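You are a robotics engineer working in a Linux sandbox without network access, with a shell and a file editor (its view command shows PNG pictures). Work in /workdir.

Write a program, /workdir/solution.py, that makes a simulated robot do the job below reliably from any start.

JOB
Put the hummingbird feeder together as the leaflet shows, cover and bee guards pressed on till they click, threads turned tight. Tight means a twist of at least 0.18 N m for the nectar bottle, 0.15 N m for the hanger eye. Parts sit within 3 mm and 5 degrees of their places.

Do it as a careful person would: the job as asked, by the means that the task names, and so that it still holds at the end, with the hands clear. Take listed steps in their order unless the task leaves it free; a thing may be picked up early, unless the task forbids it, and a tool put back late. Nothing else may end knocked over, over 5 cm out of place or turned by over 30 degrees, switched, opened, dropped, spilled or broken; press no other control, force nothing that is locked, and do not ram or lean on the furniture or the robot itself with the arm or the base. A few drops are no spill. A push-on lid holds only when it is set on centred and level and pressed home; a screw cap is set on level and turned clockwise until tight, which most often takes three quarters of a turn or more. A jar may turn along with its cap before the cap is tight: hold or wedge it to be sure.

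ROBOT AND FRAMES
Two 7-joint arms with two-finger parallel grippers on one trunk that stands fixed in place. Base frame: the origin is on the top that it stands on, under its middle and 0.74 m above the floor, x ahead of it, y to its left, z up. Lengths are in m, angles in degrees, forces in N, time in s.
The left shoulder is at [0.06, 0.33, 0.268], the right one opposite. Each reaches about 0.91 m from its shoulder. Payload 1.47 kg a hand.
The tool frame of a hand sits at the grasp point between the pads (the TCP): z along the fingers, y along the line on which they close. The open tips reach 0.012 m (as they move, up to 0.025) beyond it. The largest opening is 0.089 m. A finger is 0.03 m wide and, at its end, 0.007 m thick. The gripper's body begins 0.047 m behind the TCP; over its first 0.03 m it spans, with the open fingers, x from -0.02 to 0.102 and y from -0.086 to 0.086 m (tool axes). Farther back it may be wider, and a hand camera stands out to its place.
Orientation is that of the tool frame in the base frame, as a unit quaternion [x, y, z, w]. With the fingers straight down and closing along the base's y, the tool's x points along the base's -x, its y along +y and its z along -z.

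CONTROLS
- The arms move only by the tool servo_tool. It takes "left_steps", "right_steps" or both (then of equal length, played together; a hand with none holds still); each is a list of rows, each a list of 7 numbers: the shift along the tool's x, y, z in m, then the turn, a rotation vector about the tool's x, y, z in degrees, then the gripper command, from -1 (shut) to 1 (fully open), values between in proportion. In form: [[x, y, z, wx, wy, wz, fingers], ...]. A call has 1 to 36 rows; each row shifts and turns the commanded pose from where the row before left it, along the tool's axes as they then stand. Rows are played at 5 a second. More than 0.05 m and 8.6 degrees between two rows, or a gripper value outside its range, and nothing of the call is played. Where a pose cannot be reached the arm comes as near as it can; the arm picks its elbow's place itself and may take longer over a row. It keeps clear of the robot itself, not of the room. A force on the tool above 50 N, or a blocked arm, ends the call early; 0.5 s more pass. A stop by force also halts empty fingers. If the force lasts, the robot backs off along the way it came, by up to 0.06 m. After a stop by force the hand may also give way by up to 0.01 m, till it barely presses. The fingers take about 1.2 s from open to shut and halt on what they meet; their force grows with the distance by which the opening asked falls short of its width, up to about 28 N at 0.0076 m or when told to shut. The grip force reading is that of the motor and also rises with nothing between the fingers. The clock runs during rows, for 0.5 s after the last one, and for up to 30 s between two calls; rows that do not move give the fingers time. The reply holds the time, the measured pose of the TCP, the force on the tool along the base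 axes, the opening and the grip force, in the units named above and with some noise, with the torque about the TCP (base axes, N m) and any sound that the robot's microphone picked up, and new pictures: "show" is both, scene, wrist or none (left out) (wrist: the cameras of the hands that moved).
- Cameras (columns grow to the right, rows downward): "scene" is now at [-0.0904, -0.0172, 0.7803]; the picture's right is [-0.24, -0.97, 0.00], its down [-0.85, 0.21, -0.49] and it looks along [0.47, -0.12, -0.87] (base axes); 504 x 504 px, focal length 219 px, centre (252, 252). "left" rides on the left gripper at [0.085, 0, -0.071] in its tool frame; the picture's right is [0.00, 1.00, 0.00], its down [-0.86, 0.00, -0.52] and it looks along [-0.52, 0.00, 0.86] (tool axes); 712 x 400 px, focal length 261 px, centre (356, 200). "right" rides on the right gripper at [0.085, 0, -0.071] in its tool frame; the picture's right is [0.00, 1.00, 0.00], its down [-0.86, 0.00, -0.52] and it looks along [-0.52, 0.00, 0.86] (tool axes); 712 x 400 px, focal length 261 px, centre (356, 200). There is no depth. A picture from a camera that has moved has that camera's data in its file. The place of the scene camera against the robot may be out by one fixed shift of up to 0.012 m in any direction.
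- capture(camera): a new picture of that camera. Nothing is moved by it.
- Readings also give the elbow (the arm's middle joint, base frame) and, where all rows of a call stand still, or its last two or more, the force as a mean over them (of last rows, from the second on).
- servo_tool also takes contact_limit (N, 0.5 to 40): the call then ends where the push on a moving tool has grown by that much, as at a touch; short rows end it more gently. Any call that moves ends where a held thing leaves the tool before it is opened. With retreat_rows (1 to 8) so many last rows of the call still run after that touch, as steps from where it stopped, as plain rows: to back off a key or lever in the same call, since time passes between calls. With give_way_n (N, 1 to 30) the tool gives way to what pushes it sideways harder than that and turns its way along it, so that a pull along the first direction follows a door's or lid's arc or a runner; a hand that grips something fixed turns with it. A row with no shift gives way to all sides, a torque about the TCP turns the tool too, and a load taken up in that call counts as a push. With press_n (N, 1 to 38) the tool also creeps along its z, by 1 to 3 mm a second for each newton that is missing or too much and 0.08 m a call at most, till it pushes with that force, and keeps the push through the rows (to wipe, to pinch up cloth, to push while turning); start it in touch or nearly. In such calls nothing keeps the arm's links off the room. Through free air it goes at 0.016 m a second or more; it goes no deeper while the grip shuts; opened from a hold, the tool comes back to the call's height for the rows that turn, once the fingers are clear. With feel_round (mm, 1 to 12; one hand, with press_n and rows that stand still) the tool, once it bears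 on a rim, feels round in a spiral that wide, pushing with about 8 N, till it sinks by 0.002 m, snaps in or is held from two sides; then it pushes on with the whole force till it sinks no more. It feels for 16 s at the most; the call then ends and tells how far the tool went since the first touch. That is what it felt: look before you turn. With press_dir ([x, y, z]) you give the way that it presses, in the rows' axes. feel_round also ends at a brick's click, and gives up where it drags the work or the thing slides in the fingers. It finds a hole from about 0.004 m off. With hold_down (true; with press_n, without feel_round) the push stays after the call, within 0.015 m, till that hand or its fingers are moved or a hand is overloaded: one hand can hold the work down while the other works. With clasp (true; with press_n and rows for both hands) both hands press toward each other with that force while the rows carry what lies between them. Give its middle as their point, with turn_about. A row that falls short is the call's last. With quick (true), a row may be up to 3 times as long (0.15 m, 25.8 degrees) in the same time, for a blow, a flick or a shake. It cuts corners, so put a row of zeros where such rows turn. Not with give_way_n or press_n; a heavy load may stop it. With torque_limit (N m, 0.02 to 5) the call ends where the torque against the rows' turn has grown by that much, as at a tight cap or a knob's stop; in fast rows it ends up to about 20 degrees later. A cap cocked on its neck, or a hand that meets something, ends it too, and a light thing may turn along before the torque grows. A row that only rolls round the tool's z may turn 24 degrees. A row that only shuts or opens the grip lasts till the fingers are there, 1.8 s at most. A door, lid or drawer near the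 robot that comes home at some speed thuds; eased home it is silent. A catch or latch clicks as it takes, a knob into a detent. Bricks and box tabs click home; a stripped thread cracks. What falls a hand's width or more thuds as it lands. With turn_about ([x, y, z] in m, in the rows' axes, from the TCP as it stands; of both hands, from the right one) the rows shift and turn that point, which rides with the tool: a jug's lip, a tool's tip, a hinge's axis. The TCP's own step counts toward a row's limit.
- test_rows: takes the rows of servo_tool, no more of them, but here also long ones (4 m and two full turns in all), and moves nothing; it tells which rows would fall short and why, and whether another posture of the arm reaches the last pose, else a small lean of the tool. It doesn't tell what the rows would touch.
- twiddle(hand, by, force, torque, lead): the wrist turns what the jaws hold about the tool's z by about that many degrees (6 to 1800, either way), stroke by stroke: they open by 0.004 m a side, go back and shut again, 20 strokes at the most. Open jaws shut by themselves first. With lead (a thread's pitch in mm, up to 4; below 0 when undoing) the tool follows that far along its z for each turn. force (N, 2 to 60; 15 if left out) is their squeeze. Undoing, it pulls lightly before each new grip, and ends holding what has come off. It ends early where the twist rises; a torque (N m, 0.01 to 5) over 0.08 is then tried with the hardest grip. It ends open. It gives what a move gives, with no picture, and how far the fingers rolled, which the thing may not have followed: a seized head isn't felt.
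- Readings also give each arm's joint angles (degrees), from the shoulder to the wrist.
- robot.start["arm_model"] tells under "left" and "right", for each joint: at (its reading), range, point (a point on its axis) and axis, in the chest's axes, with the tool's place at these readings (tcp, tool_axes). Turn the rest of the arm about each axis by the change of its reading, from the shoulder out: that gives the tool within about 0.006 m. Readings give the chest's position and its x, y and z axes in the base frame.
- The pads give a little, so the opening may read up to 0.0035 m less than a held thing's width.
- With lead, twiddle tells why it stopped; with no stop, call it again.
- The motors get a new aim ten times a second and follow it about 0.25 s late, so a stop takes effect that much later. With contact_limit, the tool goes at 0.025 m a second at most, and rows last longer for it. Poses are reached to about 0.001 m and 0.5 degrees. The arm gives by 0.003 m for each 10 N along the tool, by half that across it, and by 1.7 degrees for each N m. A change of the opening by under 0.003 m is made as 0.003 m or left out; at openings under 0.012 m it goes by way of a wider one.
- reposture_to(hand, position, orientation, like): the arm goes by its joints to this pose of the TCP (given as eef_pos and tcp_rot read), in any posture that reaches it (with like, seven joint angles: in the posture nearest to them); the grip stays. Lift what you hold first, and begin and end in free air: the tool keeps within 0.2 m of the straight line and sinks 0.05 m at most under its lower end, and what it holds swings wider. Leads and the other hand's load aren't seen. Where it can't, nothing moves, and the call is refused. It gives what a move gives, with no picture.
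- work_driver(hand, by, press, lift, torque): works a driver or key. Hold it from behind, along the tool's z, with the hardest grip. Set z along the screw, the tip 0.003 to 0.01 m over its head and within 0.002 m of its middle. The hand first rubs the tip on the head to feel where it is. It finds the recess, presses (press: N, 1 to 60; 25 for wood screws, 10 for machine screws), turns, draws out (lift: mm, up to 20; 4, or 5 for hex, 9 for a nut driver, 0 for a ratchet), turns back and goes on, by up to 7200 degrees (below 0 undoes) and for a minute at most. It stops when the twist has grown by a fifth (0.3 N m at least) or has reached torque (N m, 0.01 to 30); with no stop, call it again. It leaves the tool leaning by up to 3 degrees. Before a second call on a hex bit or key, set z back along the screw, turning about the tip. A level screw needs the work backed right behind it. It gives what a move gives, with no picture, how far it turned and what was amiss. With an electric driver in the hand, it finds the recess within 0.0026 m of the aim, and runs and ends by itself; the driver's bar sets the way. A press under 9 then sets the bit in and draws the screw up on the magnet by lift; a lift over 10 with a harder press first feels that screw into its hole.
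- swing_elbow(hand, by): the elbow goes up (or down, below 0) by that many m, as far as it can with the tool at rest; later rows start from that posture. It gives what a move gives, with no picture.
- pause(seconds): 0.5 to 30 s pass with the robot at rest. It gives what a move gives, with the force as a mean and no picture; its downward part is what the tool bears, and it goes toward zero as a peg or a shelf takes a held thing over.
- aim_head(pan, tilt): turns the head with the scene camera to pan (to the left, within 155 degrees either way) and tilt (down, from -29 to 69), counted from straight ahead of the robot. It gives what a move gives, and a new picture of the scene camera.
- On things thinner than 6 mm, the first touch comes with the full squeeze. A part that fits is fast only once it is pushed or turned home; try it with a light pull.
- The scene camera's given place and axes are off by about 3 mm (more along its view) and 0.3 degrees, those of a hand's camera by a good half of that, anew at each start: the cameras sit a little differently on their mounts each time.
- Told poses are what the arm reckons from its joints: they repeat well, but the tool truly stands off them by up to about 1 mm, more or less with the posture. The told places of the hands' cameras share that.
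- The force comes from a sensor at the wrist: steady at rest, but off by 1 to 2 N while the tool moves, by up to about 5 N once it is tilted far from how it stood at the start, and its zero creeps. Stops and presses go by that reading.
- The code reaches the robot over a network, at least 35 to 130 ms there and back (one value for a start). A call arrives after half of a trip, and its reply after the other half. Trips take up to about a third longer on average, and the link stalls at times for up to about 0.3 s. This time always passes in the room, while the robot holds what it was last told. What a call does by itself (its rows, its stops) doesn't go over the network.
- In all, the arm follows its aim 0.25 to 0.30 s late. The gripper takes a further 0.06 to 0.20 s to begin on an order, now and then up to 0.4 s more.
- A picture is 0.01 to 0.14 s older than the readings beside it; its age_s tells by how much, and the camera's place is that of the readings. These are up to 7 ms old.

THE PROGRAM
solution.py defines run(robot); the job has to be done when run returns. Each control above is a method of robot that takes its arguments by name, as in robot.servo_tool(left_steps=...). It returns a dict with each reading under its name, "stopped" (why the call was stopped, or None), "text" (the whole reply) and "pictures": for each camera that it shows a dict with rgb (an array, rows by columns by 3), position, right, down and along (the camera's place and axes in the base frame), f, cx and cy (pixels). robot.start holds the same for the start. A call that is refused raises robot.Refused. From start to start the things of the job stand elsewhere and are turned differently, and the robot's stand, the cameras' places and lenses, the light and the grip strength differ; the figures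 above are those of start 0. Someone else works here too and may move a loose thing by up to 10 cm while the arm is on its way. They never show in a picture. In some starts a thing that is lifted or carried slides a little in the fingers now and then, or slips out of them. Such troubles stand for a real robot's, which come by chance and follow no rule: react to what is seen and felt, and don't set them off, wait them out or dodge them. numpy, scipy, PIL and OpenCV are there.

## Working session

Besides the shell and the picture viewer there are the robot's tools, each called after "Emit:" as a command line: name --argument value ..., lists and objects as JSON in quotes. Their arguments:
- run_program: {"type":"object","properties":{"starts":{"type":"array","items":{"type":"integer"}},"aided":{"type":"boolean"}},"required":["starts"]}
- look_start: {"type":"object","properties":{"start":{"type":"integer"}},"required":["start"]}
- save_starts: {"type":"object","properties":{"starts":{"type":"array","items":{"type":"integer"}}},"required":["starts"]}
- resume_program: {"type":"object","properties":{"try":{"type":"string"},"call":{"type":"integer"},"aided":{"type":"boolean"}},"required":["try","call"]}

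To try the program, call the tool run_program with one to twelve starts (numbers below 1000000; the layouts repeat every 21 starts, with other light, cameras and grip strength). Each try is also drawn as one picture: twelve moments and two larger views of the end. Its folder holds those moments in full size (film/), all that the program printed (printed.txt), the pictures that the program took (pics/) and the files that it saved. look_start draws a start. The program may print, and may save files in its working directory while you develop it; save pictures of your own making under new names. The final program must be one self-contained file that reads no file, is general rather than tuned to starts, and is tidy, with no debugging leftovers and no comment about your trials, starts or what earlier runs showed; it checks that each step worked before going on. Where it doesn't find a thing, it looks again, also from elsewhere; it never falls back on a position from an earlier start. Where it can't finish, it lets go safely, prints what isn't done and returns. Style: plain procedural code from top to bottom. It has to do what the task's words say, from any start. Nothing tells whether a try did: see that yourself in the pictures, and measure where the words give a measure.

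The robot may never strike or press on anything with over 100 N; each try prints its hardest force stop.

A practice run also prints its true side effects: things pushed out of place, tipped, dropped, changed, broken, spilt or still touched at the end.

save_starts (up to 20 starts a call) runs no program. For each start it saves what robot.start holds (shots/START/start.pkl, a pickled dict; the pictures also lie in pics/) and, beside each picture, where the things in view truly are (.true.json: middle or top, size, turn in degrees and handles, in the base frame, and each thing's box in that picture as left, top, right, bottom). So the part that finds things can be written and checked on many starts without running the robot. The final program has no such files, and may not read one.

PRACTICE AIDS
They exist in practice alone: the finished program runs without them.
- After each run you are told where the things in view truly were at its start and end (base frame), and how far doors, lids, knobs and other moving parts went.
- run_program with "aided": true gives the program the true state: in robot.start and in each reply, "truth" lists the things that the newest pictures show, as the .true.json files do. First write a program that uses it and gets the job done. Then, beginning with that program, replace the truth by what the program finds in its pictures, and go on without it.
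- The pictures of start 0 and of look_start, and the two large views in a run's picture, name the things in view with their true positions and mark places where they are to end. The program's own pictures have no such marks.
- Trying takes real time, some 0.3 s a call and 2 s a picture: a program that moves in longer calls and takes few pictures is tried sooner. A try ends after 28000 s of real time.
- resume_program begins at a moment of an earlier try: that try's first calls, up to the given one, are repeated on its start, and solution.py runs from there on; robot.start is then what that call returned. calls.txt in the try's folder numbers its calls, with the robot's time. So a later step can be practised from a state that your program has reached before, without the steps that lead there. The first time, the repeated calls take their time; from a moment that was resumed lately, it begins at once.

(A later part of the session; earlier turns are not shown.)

View /workdir/runs/043_start170/film.png

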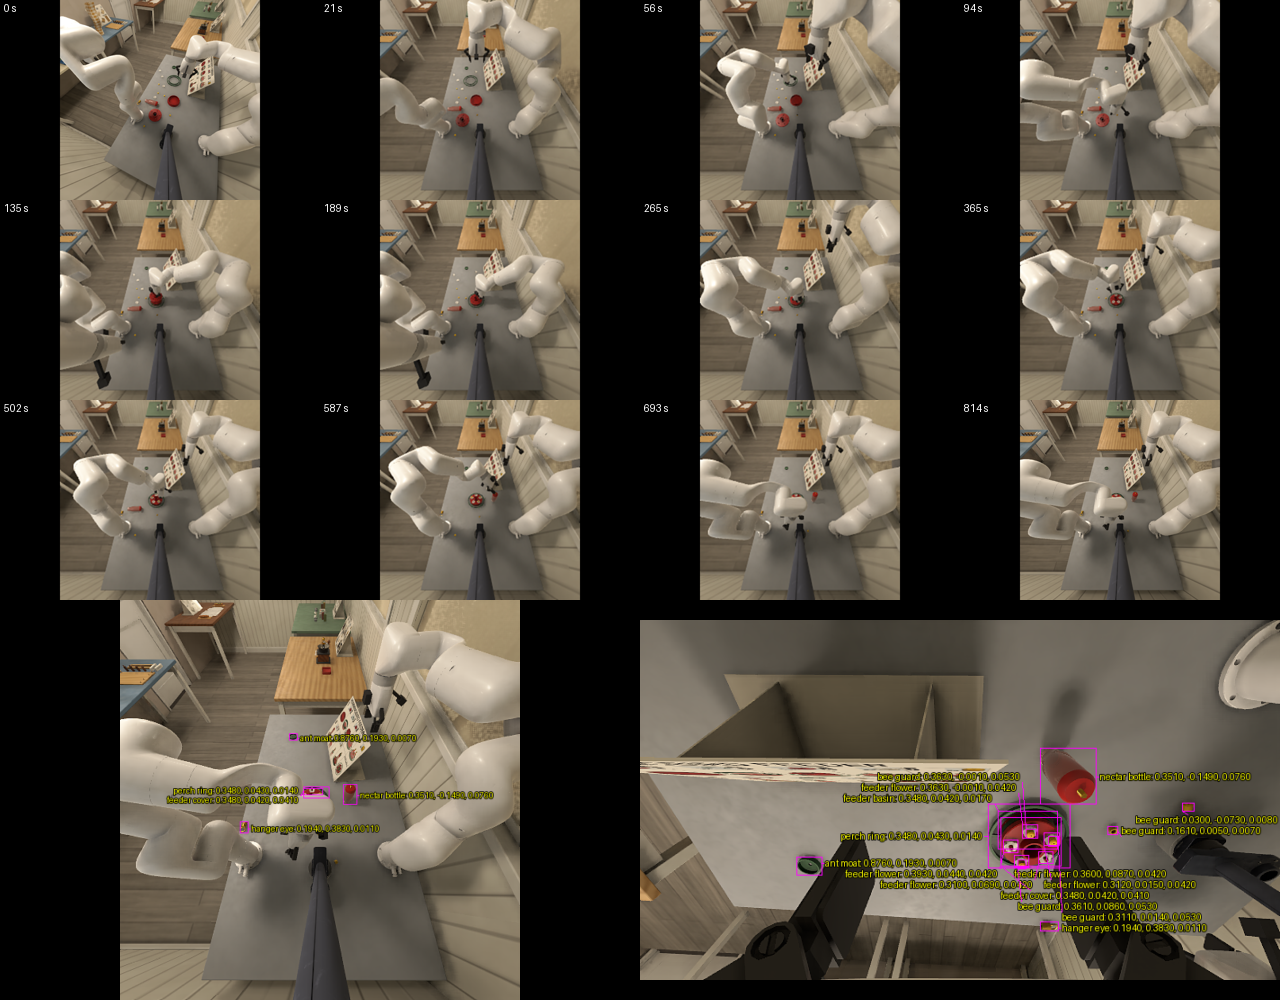

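```bash
cd /workdir; ls; ls src dev; wc -l src/*.py
```

```text
__pycache__
dev
pics
runs
shots
solution.py
src
start0
tmp
dev:
__pycache__
base0.py
body.py
boxlook.py
data.py
e1.py
e10.py
e2.py
e3.py
e3lib.py
e4.py
e4lib.py
e5.py
e6.py
e7.py
e8.py
e9.py
ed.py
fake.py
fing.py
harness.py
kin.py
kin_test.py
lg.sh
load.py
meas.py
mont.py
ortho.py
probe.py
prof.py
res.py
snap.py
t.py
t_feas.py
t_feas2.py
t_find.py
t_ik.py
t_mask.py
t_meas.py
t_old.py
t_paper.py
t_room.py
t_show.py
t_why.py
x1.py
yawlog.py

src:
00_head.py
10_arm.py
20_parts.py
30_view.py
35_room.py
40_find.py
45_measure.py
50_space.py
55_grips.py
60_move.py
70_work.py
build.sh
    91 src/00_head.py
   144 src/10_arm.py
    60 src/20_parts.py
   122 src/30_view.py
    76 src/35_room.py
   208 src/40_find.py
   299 src/45_measure.py
   259 src/50_space.py
   266 src/55_grips.py
   271 src/60_move.py
   489 src/70_work.py
  2285 total
```

```bash
cd /workdir; cat src/70_work.py
```

```text
# ---------------------------------------------------------------- picking up and setting down

def replace(thing, T):
    """Puts a measured pose in the list of things."""
    exact = SimpleNamespace(kind=thing.kind, pose=T, trust=EXACT, misses=thing.misses)
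    forget(thing)
    enter(exact)
    return exact


def examine(view, thing):
    """A thing as a close picture shows it, at its place or near there."""
    kind, middle = thing.kind, middle_of(thing.kind, thing.pose)
    near = sorted((flat_distance(middle_of(kind, new.pose), middle), k) for k, new in enumerate(view.sightings)
                  if new.kind == kind)
    starts = [thing.pose] + [view.sightings[k].pose for apart, k in near[:1] if apart < 0.13]
    fits = [measure(view, kind, T, 0.006) for T in starts]
    S.log('examine', kind, [(T[:2, 3] / MM, fit, shows(view, kind, T)) for T, fit in fits])  # dev
    T, fit = max(fits, key=lambda found: found[1] * (shows(view, kind, found[0]) > 0.3))
    if fit > 0.25 and shows(view, kind, T) > 0.3:
        return replace(thing, T)
    thing.misses += 1
    if thing.misses > 1 or not near or near[0][0] > 0.03:
        forget(thing)
    raise Setback(f'the {kind} is not where it was')


def look_closer(thing):
    """Measures a thing that has only been seen from afar; gives whether that was done."""
    if thing.trust < EXACT:
        target, plans = middle_of(thing.kind, thing.pose), []
        for hand, yaw, lean, distance in product(HANDS, np.arange(0, 360, 30), (0, 30, 60), (0.22, 0.34)):
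            stop = look_pose(tool_axes(yaw * DEG, lean * DEG), target, distance, 0.15)
            plans.append(plan_visit(hand, [stop], hand_shape(WIDE_OPEN)))
            if plans[-1]:
                plans[-1].cost += lean / 30 + 5 * distance
        for plan in sorted(filter(None, plans), key=preference)[:1]:
            set_fingers(plan.hand, WIDE_OPEN)
            travel(plan.hand, plan.postures)
            return examine(look(plan.hand), thing) is not None
        forget(thing)
        return True
    return False


def pick_up(thing, plan):
    hand, kind, grip = plan.hand, thing.kind, plan.stops[2]
    set_fingers(hand, WIDE_OPEN)
    travel(hand, plan.postures)
    for looks_left in (3, 2, 1, 0):
        before, thing = thing, examine(look(hand), thing)
        if thing.pose[:3, 2] @ before.pose[:3, 2] < 0.5:
            raise Setback(f'the {kind} lies otherwise than it seemed')
        expected = shifted(grip, middle_of(kind, thing.pose) - middle_of(kind, before.pose))
        grips = sorted((option.tool for option in grip_options(kind, thing.pose, [plan.lean])),
                       key=lambda T: np.abs((T - expected) * [1, 1, 1, 5]).sum())
        here = next(filter(None, (plan_pick(hand, thing, T, joints(hand)) for T in grips[:3])), None)
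        if here is None:
            raise Setback(f'the {kind} needs another grip')
        if not make_room(hand, here.postures):
            raise Blocked(f'no room for the {hand} arm')
        _, looking, over, grip, lifted = here.stops
        if is_at(hand, looking, 0.012, 20 * DEG) or not looks_left:
            break
        go(hand, looking)
    load = load_for(hand, thing, grip)
    thing.misses += 1
    go(hand, over, width=load.opened, rest=1)
    blocked = move(hand, grip, step=0.004, contact_limit=5)
    if blocked and tool(hand)[2, 3] > grip[2, 3] + 0.002:
        thing.trust = 0
        raise Setback(f'the fingers came down on something at the {kind}')
    set_fingers(hand, 0)
    S.check('gripped', thing)  # dev
    if abs(opening(hand) - load.width) > min(0.0035, 0.5 * load.width):
        missed, thing.trust = opening(hand), 0
        set_fingers(hand, load.opened)
        raise Setback(f'the grip on the {kind} is {missed / MM:.0f} mm wide')
    S.held = load_for(hand, thing, tool(hand))
    S.held.width = opening(hand)
    forget(thing)
    drop_surplus()
    go(hand, shifted(S.aim[hand], 0.012 * UP), step=0.006)
    go(hand, lifted, step=0.025)
    if kind in ('ring', 'basin'):
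        examine_load(look(hand))


def examine_load(view):
    """Notes how the held part sits in the fingers; one that has slid has to be gripped anew."""
    load = S.held
    S.check('load', load)  # dev
    if load.kind in ('ring', 'basin'):
        found, fit = measure_hanging(view, load)
        if fit > 0.3:
            load.pose = found if found[:3, 2] @ load.gripped[:3, 2] < np.cos(4.5 * DEG) else load.gripped
    elif load.kind in SLIDE_MARKS and has_slid(view, load):
        raise Setback(f'the {load.kind} slid in the fingers')
    if load.kind == 'cover':
        profile = port_profile(view, view.tool @ load.pose)
        load.pose = turned_to_peak(load.pose, profile, 1) if profile.max() > 1.5 else load.pose


def release():
    load, S.held = S.held, None
    set_fingers(load.hand, load.opened)


def lower_and_release(end):
    """Lowers the held part until the table takes it, at about this pose of the tool, and lifts the hand away."""
    hand = S.held.hand
    if not move(hand, shifted(end, 0.004 * UP), step=0.002, contact_limit=3):
        move(hand, shifted(end, -0.012 * UP), step=0.001, contact_limit=3)
    release()
    move(hand, shifted(S.aim[hand], 0.12 * UP), step=0.025)


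def set_down(takers, erect):
    """Sets the held part on a free place of the table."""
    load, hand = S.held, S.held.hand
    for _ in range(3):
        plan = plan_setting_down(load, takers, [], erect) or plan_setting_down(load, [], [], erect)
        if plan is None:
            break
        travel(hand, plan.postures)
        look(hand)
        if room_round(middle_of(load.kind, plan.place)[None], [])[0] > footprint(load.kind, erect):
            go(hand, shifted(plan.stops[1], 0.025 * UP), step=0.01, contact_limit=8)
            lower_and_release(plan.stops[1])
            enter(SimpleNamespace(kind=load.kind, pose=plan.place, trust=2000, misses=0))
            S.feeder_yaw = yaw_of(plan.place[:3, 0]) if load.kind == 'basin' else S.feeder_yaw
            return
    raise Setback(f'no place to set the {load.kind} down')


def topple(flower):
    """Brushes a flower off its edge with the shut fingers; gives whether there was a way to."""
    middle, plans = middle_of('flower', flower.pose), []
    for hand, yaw in product(HANDS, S.random.uniform(0, 2 * np.pi, 8)):
        axes = tool_axes(yaw)
        start, end = (pose(middle + (0.007 + tip_reach(0)) * UP + way * axes[:, 1], axes) for way in (-0.04, 0.025))
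        stops = [shifted(start, 0.07 * UP), start, end, shifted(end, 0.07 * UP), look_pose(axes, middle, 0.2)]
        plans.append(plan_visit(hand, stops, hand_shape(0), [flower]))
    for plan in sorted(filter(None, plans), key=preference)[:1]:
        forget(flower)
        travel(plan.hand, plan.postures)
        set_fingers(plan.hand, 0)
        for stop in plan.stops[1:]:
            go(plan.hand, stop, step=0.005, contact_limit=6)
        set_fingers(plan.hand, WIDE_OPEN)
        look(plan.hand)
    return any(plans)


def shift(thing, takers, limit=np.inf):
    """Stands a thing up or brings it to where one of the takers can grip it from above; gives whether it could."""
    if thing.kind == 'flower' and not stance(thing.pose):
        return topple(thing)
    plan = plan_moving(thing, takers, limit)
    if plan:
        pick_up(thing, plan)
        S.shifts += 1
        set_down(takers, plan.erect)
    return plan is not None


def clear_round(thing):
    """Takes away one of the loose parts that crowd a thing; if that has been done before, chance has a share."""
    def apart(other):
        return flat_distance(middle_of(other.kind, other.pose), middle_of(thing.kind, thing.pose)) - RADIUS[other.kind]

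    def rank(other):
        return apart(other) - HEIGHT[other.kind] * (stance(other.pose) > 0) + 0.1 * S.shifts * S.random.random()

    near = [other for other in S.things if other is not thing and apart(other) < 0.2]
    for other in sorted([other for other in near if not (other.kind == 'basin' and S.mounted)], key=rank)[:4]:
        if shift(other, HANDS) or look_closer(other):
            return
    raise Setback(f'the {thing.kind} is out of reach')


def uncover():
    """Stands the bottle up if it lies on the table, where it may hide or hem in a small part."""
    for bottle in known('bottle')[:1]:
        if not stance(bottle.pose):
            shift(bottle, HANDS)


def fetch(kind, ports):
    """Gets a part into a hand that can mount it, gripped from above; one in a tight place is first brought out."""
    def mountable(plan):
        return any(any(mounting_plans(plan.load, feeder, port, [thing])) for port in ports)

    for _ in range(7):
        feeder, thing = find('basin'), find(kind)
        takers = serving_costs(kind, feeder, ports, [thing])
        if not takers:
            clear_round(feeder)
            continue
        plans = sorted(pick_plans(thing, takers, [0]), key=preference) if stance(thing.pose) > 0 else []
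        direct = next(filter(mountable, plans[:10]), None)
        effort = burden(direct) - takers[direct.hand] if direct else np.inf
        if effort > 2 and shift(thing, takers, effort - 0.6):
            continue
        if direct:
            pick_up(thing, direct)
            return
        thing.misses += 1
        if find(kind) is thing and not look_closer(thing):
            clear_round(thing)
    raise Setback(f'the {kind} cannot be gripped from above')


# ---------------------------------------------------------------- mounting

FEEL_OFFSETS = np.vstack([np.zeros(3), circle(1, 0, 6)[[0, 3, 1, 4, 2, 5]], circle(1.9, 0, 10)])
FEEL_STEP = {'ring': 2.5, 'cover': 2, 'flower': 1.1, 'guard': 1.1, 'bottle': 1.3, 'moat': 1.1, 'eye': 1.5}
LAST_WAY = {'ring': 0.008, 'cover': 0.006, 'flower': 0, 'guard': 0.003, 'bottle': 0.009, 'moat': 0, 'eye': 0.004}
CLICK_FORCE = {'cover': (28, 29, 37), 'guard': (20, 28)}


def turned_to_match(view, T):
    """Of the five ways in which the feeder may be turned, the one in which the picture shows the parts on its ports."""
    turns = [T @ upright([0, 0, 0], k * FIFTH) for k in range(5)]
    scores = [sum(shows(view, kind, turned @ place) for kind, place in S.mounted if kind in ('flower', 'guard'))
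              for turned in turns]
    return turns[np.argmax(np.array(scores) + [0.45, 0, 0, 0, 0])]


def examine_feeder(view, kind, port=None):
    """The feeder as a close picture shows it, or None."""
    feeder = find('basin')
    for T in [feeder.pose] + [new.pose for new in view.sightings if new.kind == 'basin']:
        T = measure_feeder(view, upright(T[:3, 3], S.feeder_yaw), kind, port)
        if T is not None:
            T = turned_to_match(view, T) if kind in ('flower', 'guard') else T
            S.feeder_yaw = yaw_of(T[:3, 0])
            for other in known('basin'):
                forget(other)
            S.check('feeder', T)  # dev
            return replace(feeder, T)
    feeder.misses, feeder.trust = feeder.misses + 1, 0
    return None


def free_ports(kind):
    if kind not in ('flower', 'guard'):
        return [0]
    taken = [round(yaw_of(T[:3, 3]) / FIFTH) % 5 for name, T in S.mounted if name == kind]
    return [port for port in range(5) if port not in taken]


def bring_to_feeder():
    """Carries the held part to the feeder and measures its place there; gives the feeder and the part's seat."""
    load, hand = S.held, S.held.hand
    for _ in range(4):
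        before = find('basin')
        before.pose = upright(before.pose[:3, 3], S.feeder_yaw)
        plans = [plan for port in free_ports(load.kind) for plan in mounting_plans(load, before, port)]
        if not plans:
            raise Setback(f'the {load.kind} cannot be mounted with this grip')
        plan = min(plans, key=preference)
        travel(hand, plan.postures)
        view = look(hand)
        examine_load(view)
        feeder = examine_feeder(view, load.kind, plan.port)
        if feeder is None:
            look('scene', yaw_of(before.pose[:3, 3]) / DEG * 0.8)
            continue
        if not S.mounted and S.setbacks < 3 and not workable(feeder):
            raise Setback('the basin stands in an awkward place')
        change = feeder.pose @ np.linalg.inv(before.pose)
        if flat_distance(feeder.pose[:3, 3], before.pose[:3, 3]) < 0.012 and abs(yaw_of(change[:3, 0])) < 8 * DEG:
            return feeder, change @ plan.seat
    raise Setback('the feeder cannot be made out')


def underside(hand):
    """The height of the held part's underside."""
    return (tool(hand) @ S.held.pose)[2, 3]


def insert(hand, kind, seat):
    """Lowers the held part over or into its mate, feeling round for the way in where it is stopped."""
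    end, entry = seat @ np.linalg.inv(S.held.pose), ENTRY[kind] - SEAT[kind]
    over = shifted(end, (entry + 0.025) * UP)
    go(hand, raised(S.aim[hand], over[2, 3]))
    go(hand, raised(over, S.aim[hand][2, 3] - 0.03), step=0.025)
    for offset in FEEL_OFFSETS * FEEL_STEP[kind] * MM:
        T = shifted(end, end[:3, :3] @ offset * [1, 1, 0])
        move(hand, shifted(T, (entry + 0.0025) * UP), step=0.004, rest=1, contact_limit=4)
        S.check('hover', seat)  # dev
        if move(hand, shifted(T, (entry - 0.006) * UP), step=0.0006, contact_limit=2.5):
            S.log('touch at', underside(hand) / MM)  # dev
            press(hand, 5, 5)
            S.log('pressed to', underside(hand) / MM)  # dev
        if underside(hand) < ENTRY[kind] - 0.0045:
            return
        press(hand, 1, 2)
        move(hand, shifted(S.aim[hand], 0.004 * UP), step=0.004)
    raise Setback(f'the {kind} does not go on')


def lower_home(hand, kind):
    """Lets a part that has gone in slide down as far as it goes lightly; gives whether that is where it should."""
    left = underside(hand) - SEAT[kind]
    if not move(hand, shifted(S.aim[hand], -(left + 0.002) * UP), step=0.001, contact_limit=3) or left > 0.002:
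        press(hand, 4, 4)
    if underside(hand) > SEAT[kind] + LAST_WAY[kind] + 0.003:
        press(hand, 12, 5)
    S.log('home at', underside(hand) / MM)  # dev
    return -0.008 < underside(hand) - SEAT[kind] < LAST_WAY[kind] + 0.003


def click_home(hand, kind, clicks):
    for force in CLICK_FORCE[kind]:
        if S.clicks == clicks:
            press(hand, force, 7)
            S.log('click?', force, S.clicks - clicks, underside(hand) / MM, S.reading[hand + '_wrist_force'])  # dev
    return S.clicks > clicks


def wrench(hand):
    return np.r_[S.reading[hand + '_wrist_force'], S.reading[hand + '_ft_torque']]


def roll(hand, angle, **options):
    return move(hand, S.aim[hand] @ upright([0, 0, 0], angle * DEG), **options)


def bear_down(hand, force, idle, turn=0):
    """Presses down, turning by some degrees, and yields to the side: a push askew would lever the cover off."""
    aside = 0.25 * MM * (wrench(hand) - idle)[:3] * [1, 1, 0]
    move(hand, shifted(S.aim[hand], aside) @ upright([0, 0, 0], turn * DEG), rest=3, press_n=force)
    S.log('bear', force, wrench(hand) - idle, underside(hand) / MM)  # dev
    return (wrench(hand) - idle)[5]


def tighten(hand, kind, idle):
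    """Turns on by small steps under a firm push; gives whether the twist has come well above the one asked for."""
    reached = 0
    for force in (4, 8, 12, 15):
        bear_down(hand, force, idle)
    for force in (17,) * 7 + (20, 22, 24, 24, 24):
        reached = max(reached, bear_down(hand, force, idle, 3))
        if reached > 1.5 * TIGHT[kind]:
            break
    return reached > 1.15 * TIGHT[kind]


def screw_tight(hand, kind, idle):
    """Turns the held part down its thread in half turns, pressing so that the feeder does not turn along."""
    load, start, travel_left = S.held, tool(hand), underside(hand) - SEAT[kind]
    for stroke in range(14):
        stopped = any(roll(hand, 90, turn=12 * DEG, press_n=7, torque_limit=0.08) for _ in range(2))
        S.log('stroke', stopped, underside(hand) / MM, wrench(hand) - idle)  # dev
        cocked = stopped and stroke == 0
        if stopped and not cocked and tighten(hand, kind, idle):
            return True
        press(hand, 1, 2)
        place = np.r_[tool(hand)[:2, 3], start[2, 3] - min((stroke + 1) * PITCH[kind] / 2, travel_left)]
        if not cocked:
            release()
        turned = wrapped(yaw_of(start[:3, :3].T @ S.aim[hand][:3, 0]) / DEG - 90, 360) + 90
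        for _ in range(2):
            roll(hand, -turned / 2, turn=22 * DEG)
        if cocked:
            raise Setback(f'the {kind} is cocked on its thread')
        S.aim[hand] = tool(hand)
        move(hand, pose(place, start[:3, :3]))
        set_fingers(hand, 0)
        S.held = load
        check_hold(hand)
    return False


def put_on():
    """Mounts the held part, lets go of it and checks in a picture that it is in its place."""
    hand, kind = S.held.hand, S.held.kind
    feeder, seat = bring_to_feeder()
    clicks, idle = S.clicks, wrench(hand)
    insert(hand, kind, seat)
    home = lower_home(hand, kind) or S.clicks > clicks
    if home and kind in CLICK_FORCE:
        home = click_home(hand, kind, clicks)
    if home and kind in TIGHT and not screw_tight(hand, kind, idle):
        S.faults.append(f'tightening the {kind}')
    press(hand, 1, 4)
    if not home:
        if kind in TIGHT:
            roll(hand, -40)
        move(hand, shifted(S.aim[hand], 0.05 * UP), step=0.005)
        raise Setback(f'the {kind} did not go home')
    release()
    move(hand, shifted(S.aim[hand], 0.06 * UP), step=0.02)
    S.mounted.append((kind, np.linalg.inv(feeder.pose) @ seat))
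    S.check('mounted', kind)  # dev
    if kind == 'ring':
        S.feeder_yaw = yaw_of(seat[:3, 0])
    shown = shows(look(hand), kind, seat)
    S.log('shows', kind, shown)  # dev
    if shown < (0.2 if kind == 'ring' else 0.5):
        S.mounted.pop()
        raise Setback(f'the {kind} is not in its place')


# ---------------------------------------------------------------- the job

ORDER = ['ring', 'cover'] + ['flower'] * 5 + ['guard'] * 5 + ['bottle', 'moat', 'eye']


def recover():
    """After a setback: lifts the hands clear, puts down what is held and looks at what is under the hand."""
    for hand in HANDS:
        rise_clear(hand)
        ease_off(hand)
    if S.held is not None:
        set_down([S.held.hand], S.held.pose[2, 2] < -0.2)
    else:
        set_fingers(S.last_hand, WIDE_OPEN)
        look(S.last_hand)


def persist(step, tries):
    """Does a step, beginning it again after each setback; gives whether it was done."""
    S.setbacks, S.shifts, S.dead_ends = 0, 0, []
    while S.setbacks < tries:
        try:
            if S.setbacks:
                recover()
            step()
            return True
        except (Setback, S.robot.Refused, ValueError, LookupError, ArithmeticError, cv2.error) as trouble:
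            print(f'Setback: {trouble}.')
            isinstance(trouble, Setback) or S.log('EXCEPTION', traceback.format_exc())  # dev
            S.setbacks += 1
            if isinstance(trouble, Blocked):
                S.dead_ends.append(S.goal)
    return False


def place_basin():
    """Brings the basin to where every step can be done on it, unless it stands there already."""
    basin = find('basin')
    if not workable(basin):
        shift(basin, HANDS)


def mount(kind):
    S.site = find('basin').pose[:3, 3]
    if not S.mounted:
        place_basin()
    if S.setbacks > 2 and kind in ('flower', 'guard', 'eye'):
        uncover()
    fetch(kind, free_ports(kind))
    put_on()


def let_go():
    """Leaves both hands empty and well clear of the work."""
    if S.held is not None:
        persist(recover, 3)
    if S.held is not None:
        hand = S.held.hand
        lowest = carried(tool(hand) @ S.held.pose, np.vstack(SOLIDS[S.held.kind]))[:, 2].min()
        persist(lambda: lower_and_release(shifted(tool(hand), -lowest * UP)), 1)
    for hand in HANDS:
        rise_clear(hand, 0.05)


def run(robot):
    vars(S).update(
        robot=robot, reading=robot.start, random=np.random.default_rng(0), clicks=0, shifts=0, setbacks=0,
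        things=[], mounted=[], faults=[], dead_ends=[], falls={}, held=None, site=np.zeros(3), feeder_yaw=0.0,
        last_hand='right', goal=('right', np.zeros(7)), fingers=dict.fromkeys(HANDS, 1.0),
        upright={hand: upright_postures(hand) for hand in HANDS}, leaflet=None,
        table=np.array([[1, 0, 0.3], [0, 1, 0.25], [-1, 0, 0.15], [0, -1, 0.25]]),
        table_colour=dict.fromkeys(CAMERAS, np.full(3, 120.)),
        mount=dict.fromkeys(HANDS, CAMERA_MOUNT), mountings={hand: [] for hand in HANDS})
    S.aim = {hand: tool(hand) for hand in HANDS}
    if persist(survey, 1):
        for kind in ORDER:
            if not persist(lambda: mount(kind), 15):
                break
        let_go()
    left_over = S.faults + ORDER[len(S.mounted):]
    print('Not done: ' + ', '.join(left_over) if left_over else 'The feeder is assembled.')
```

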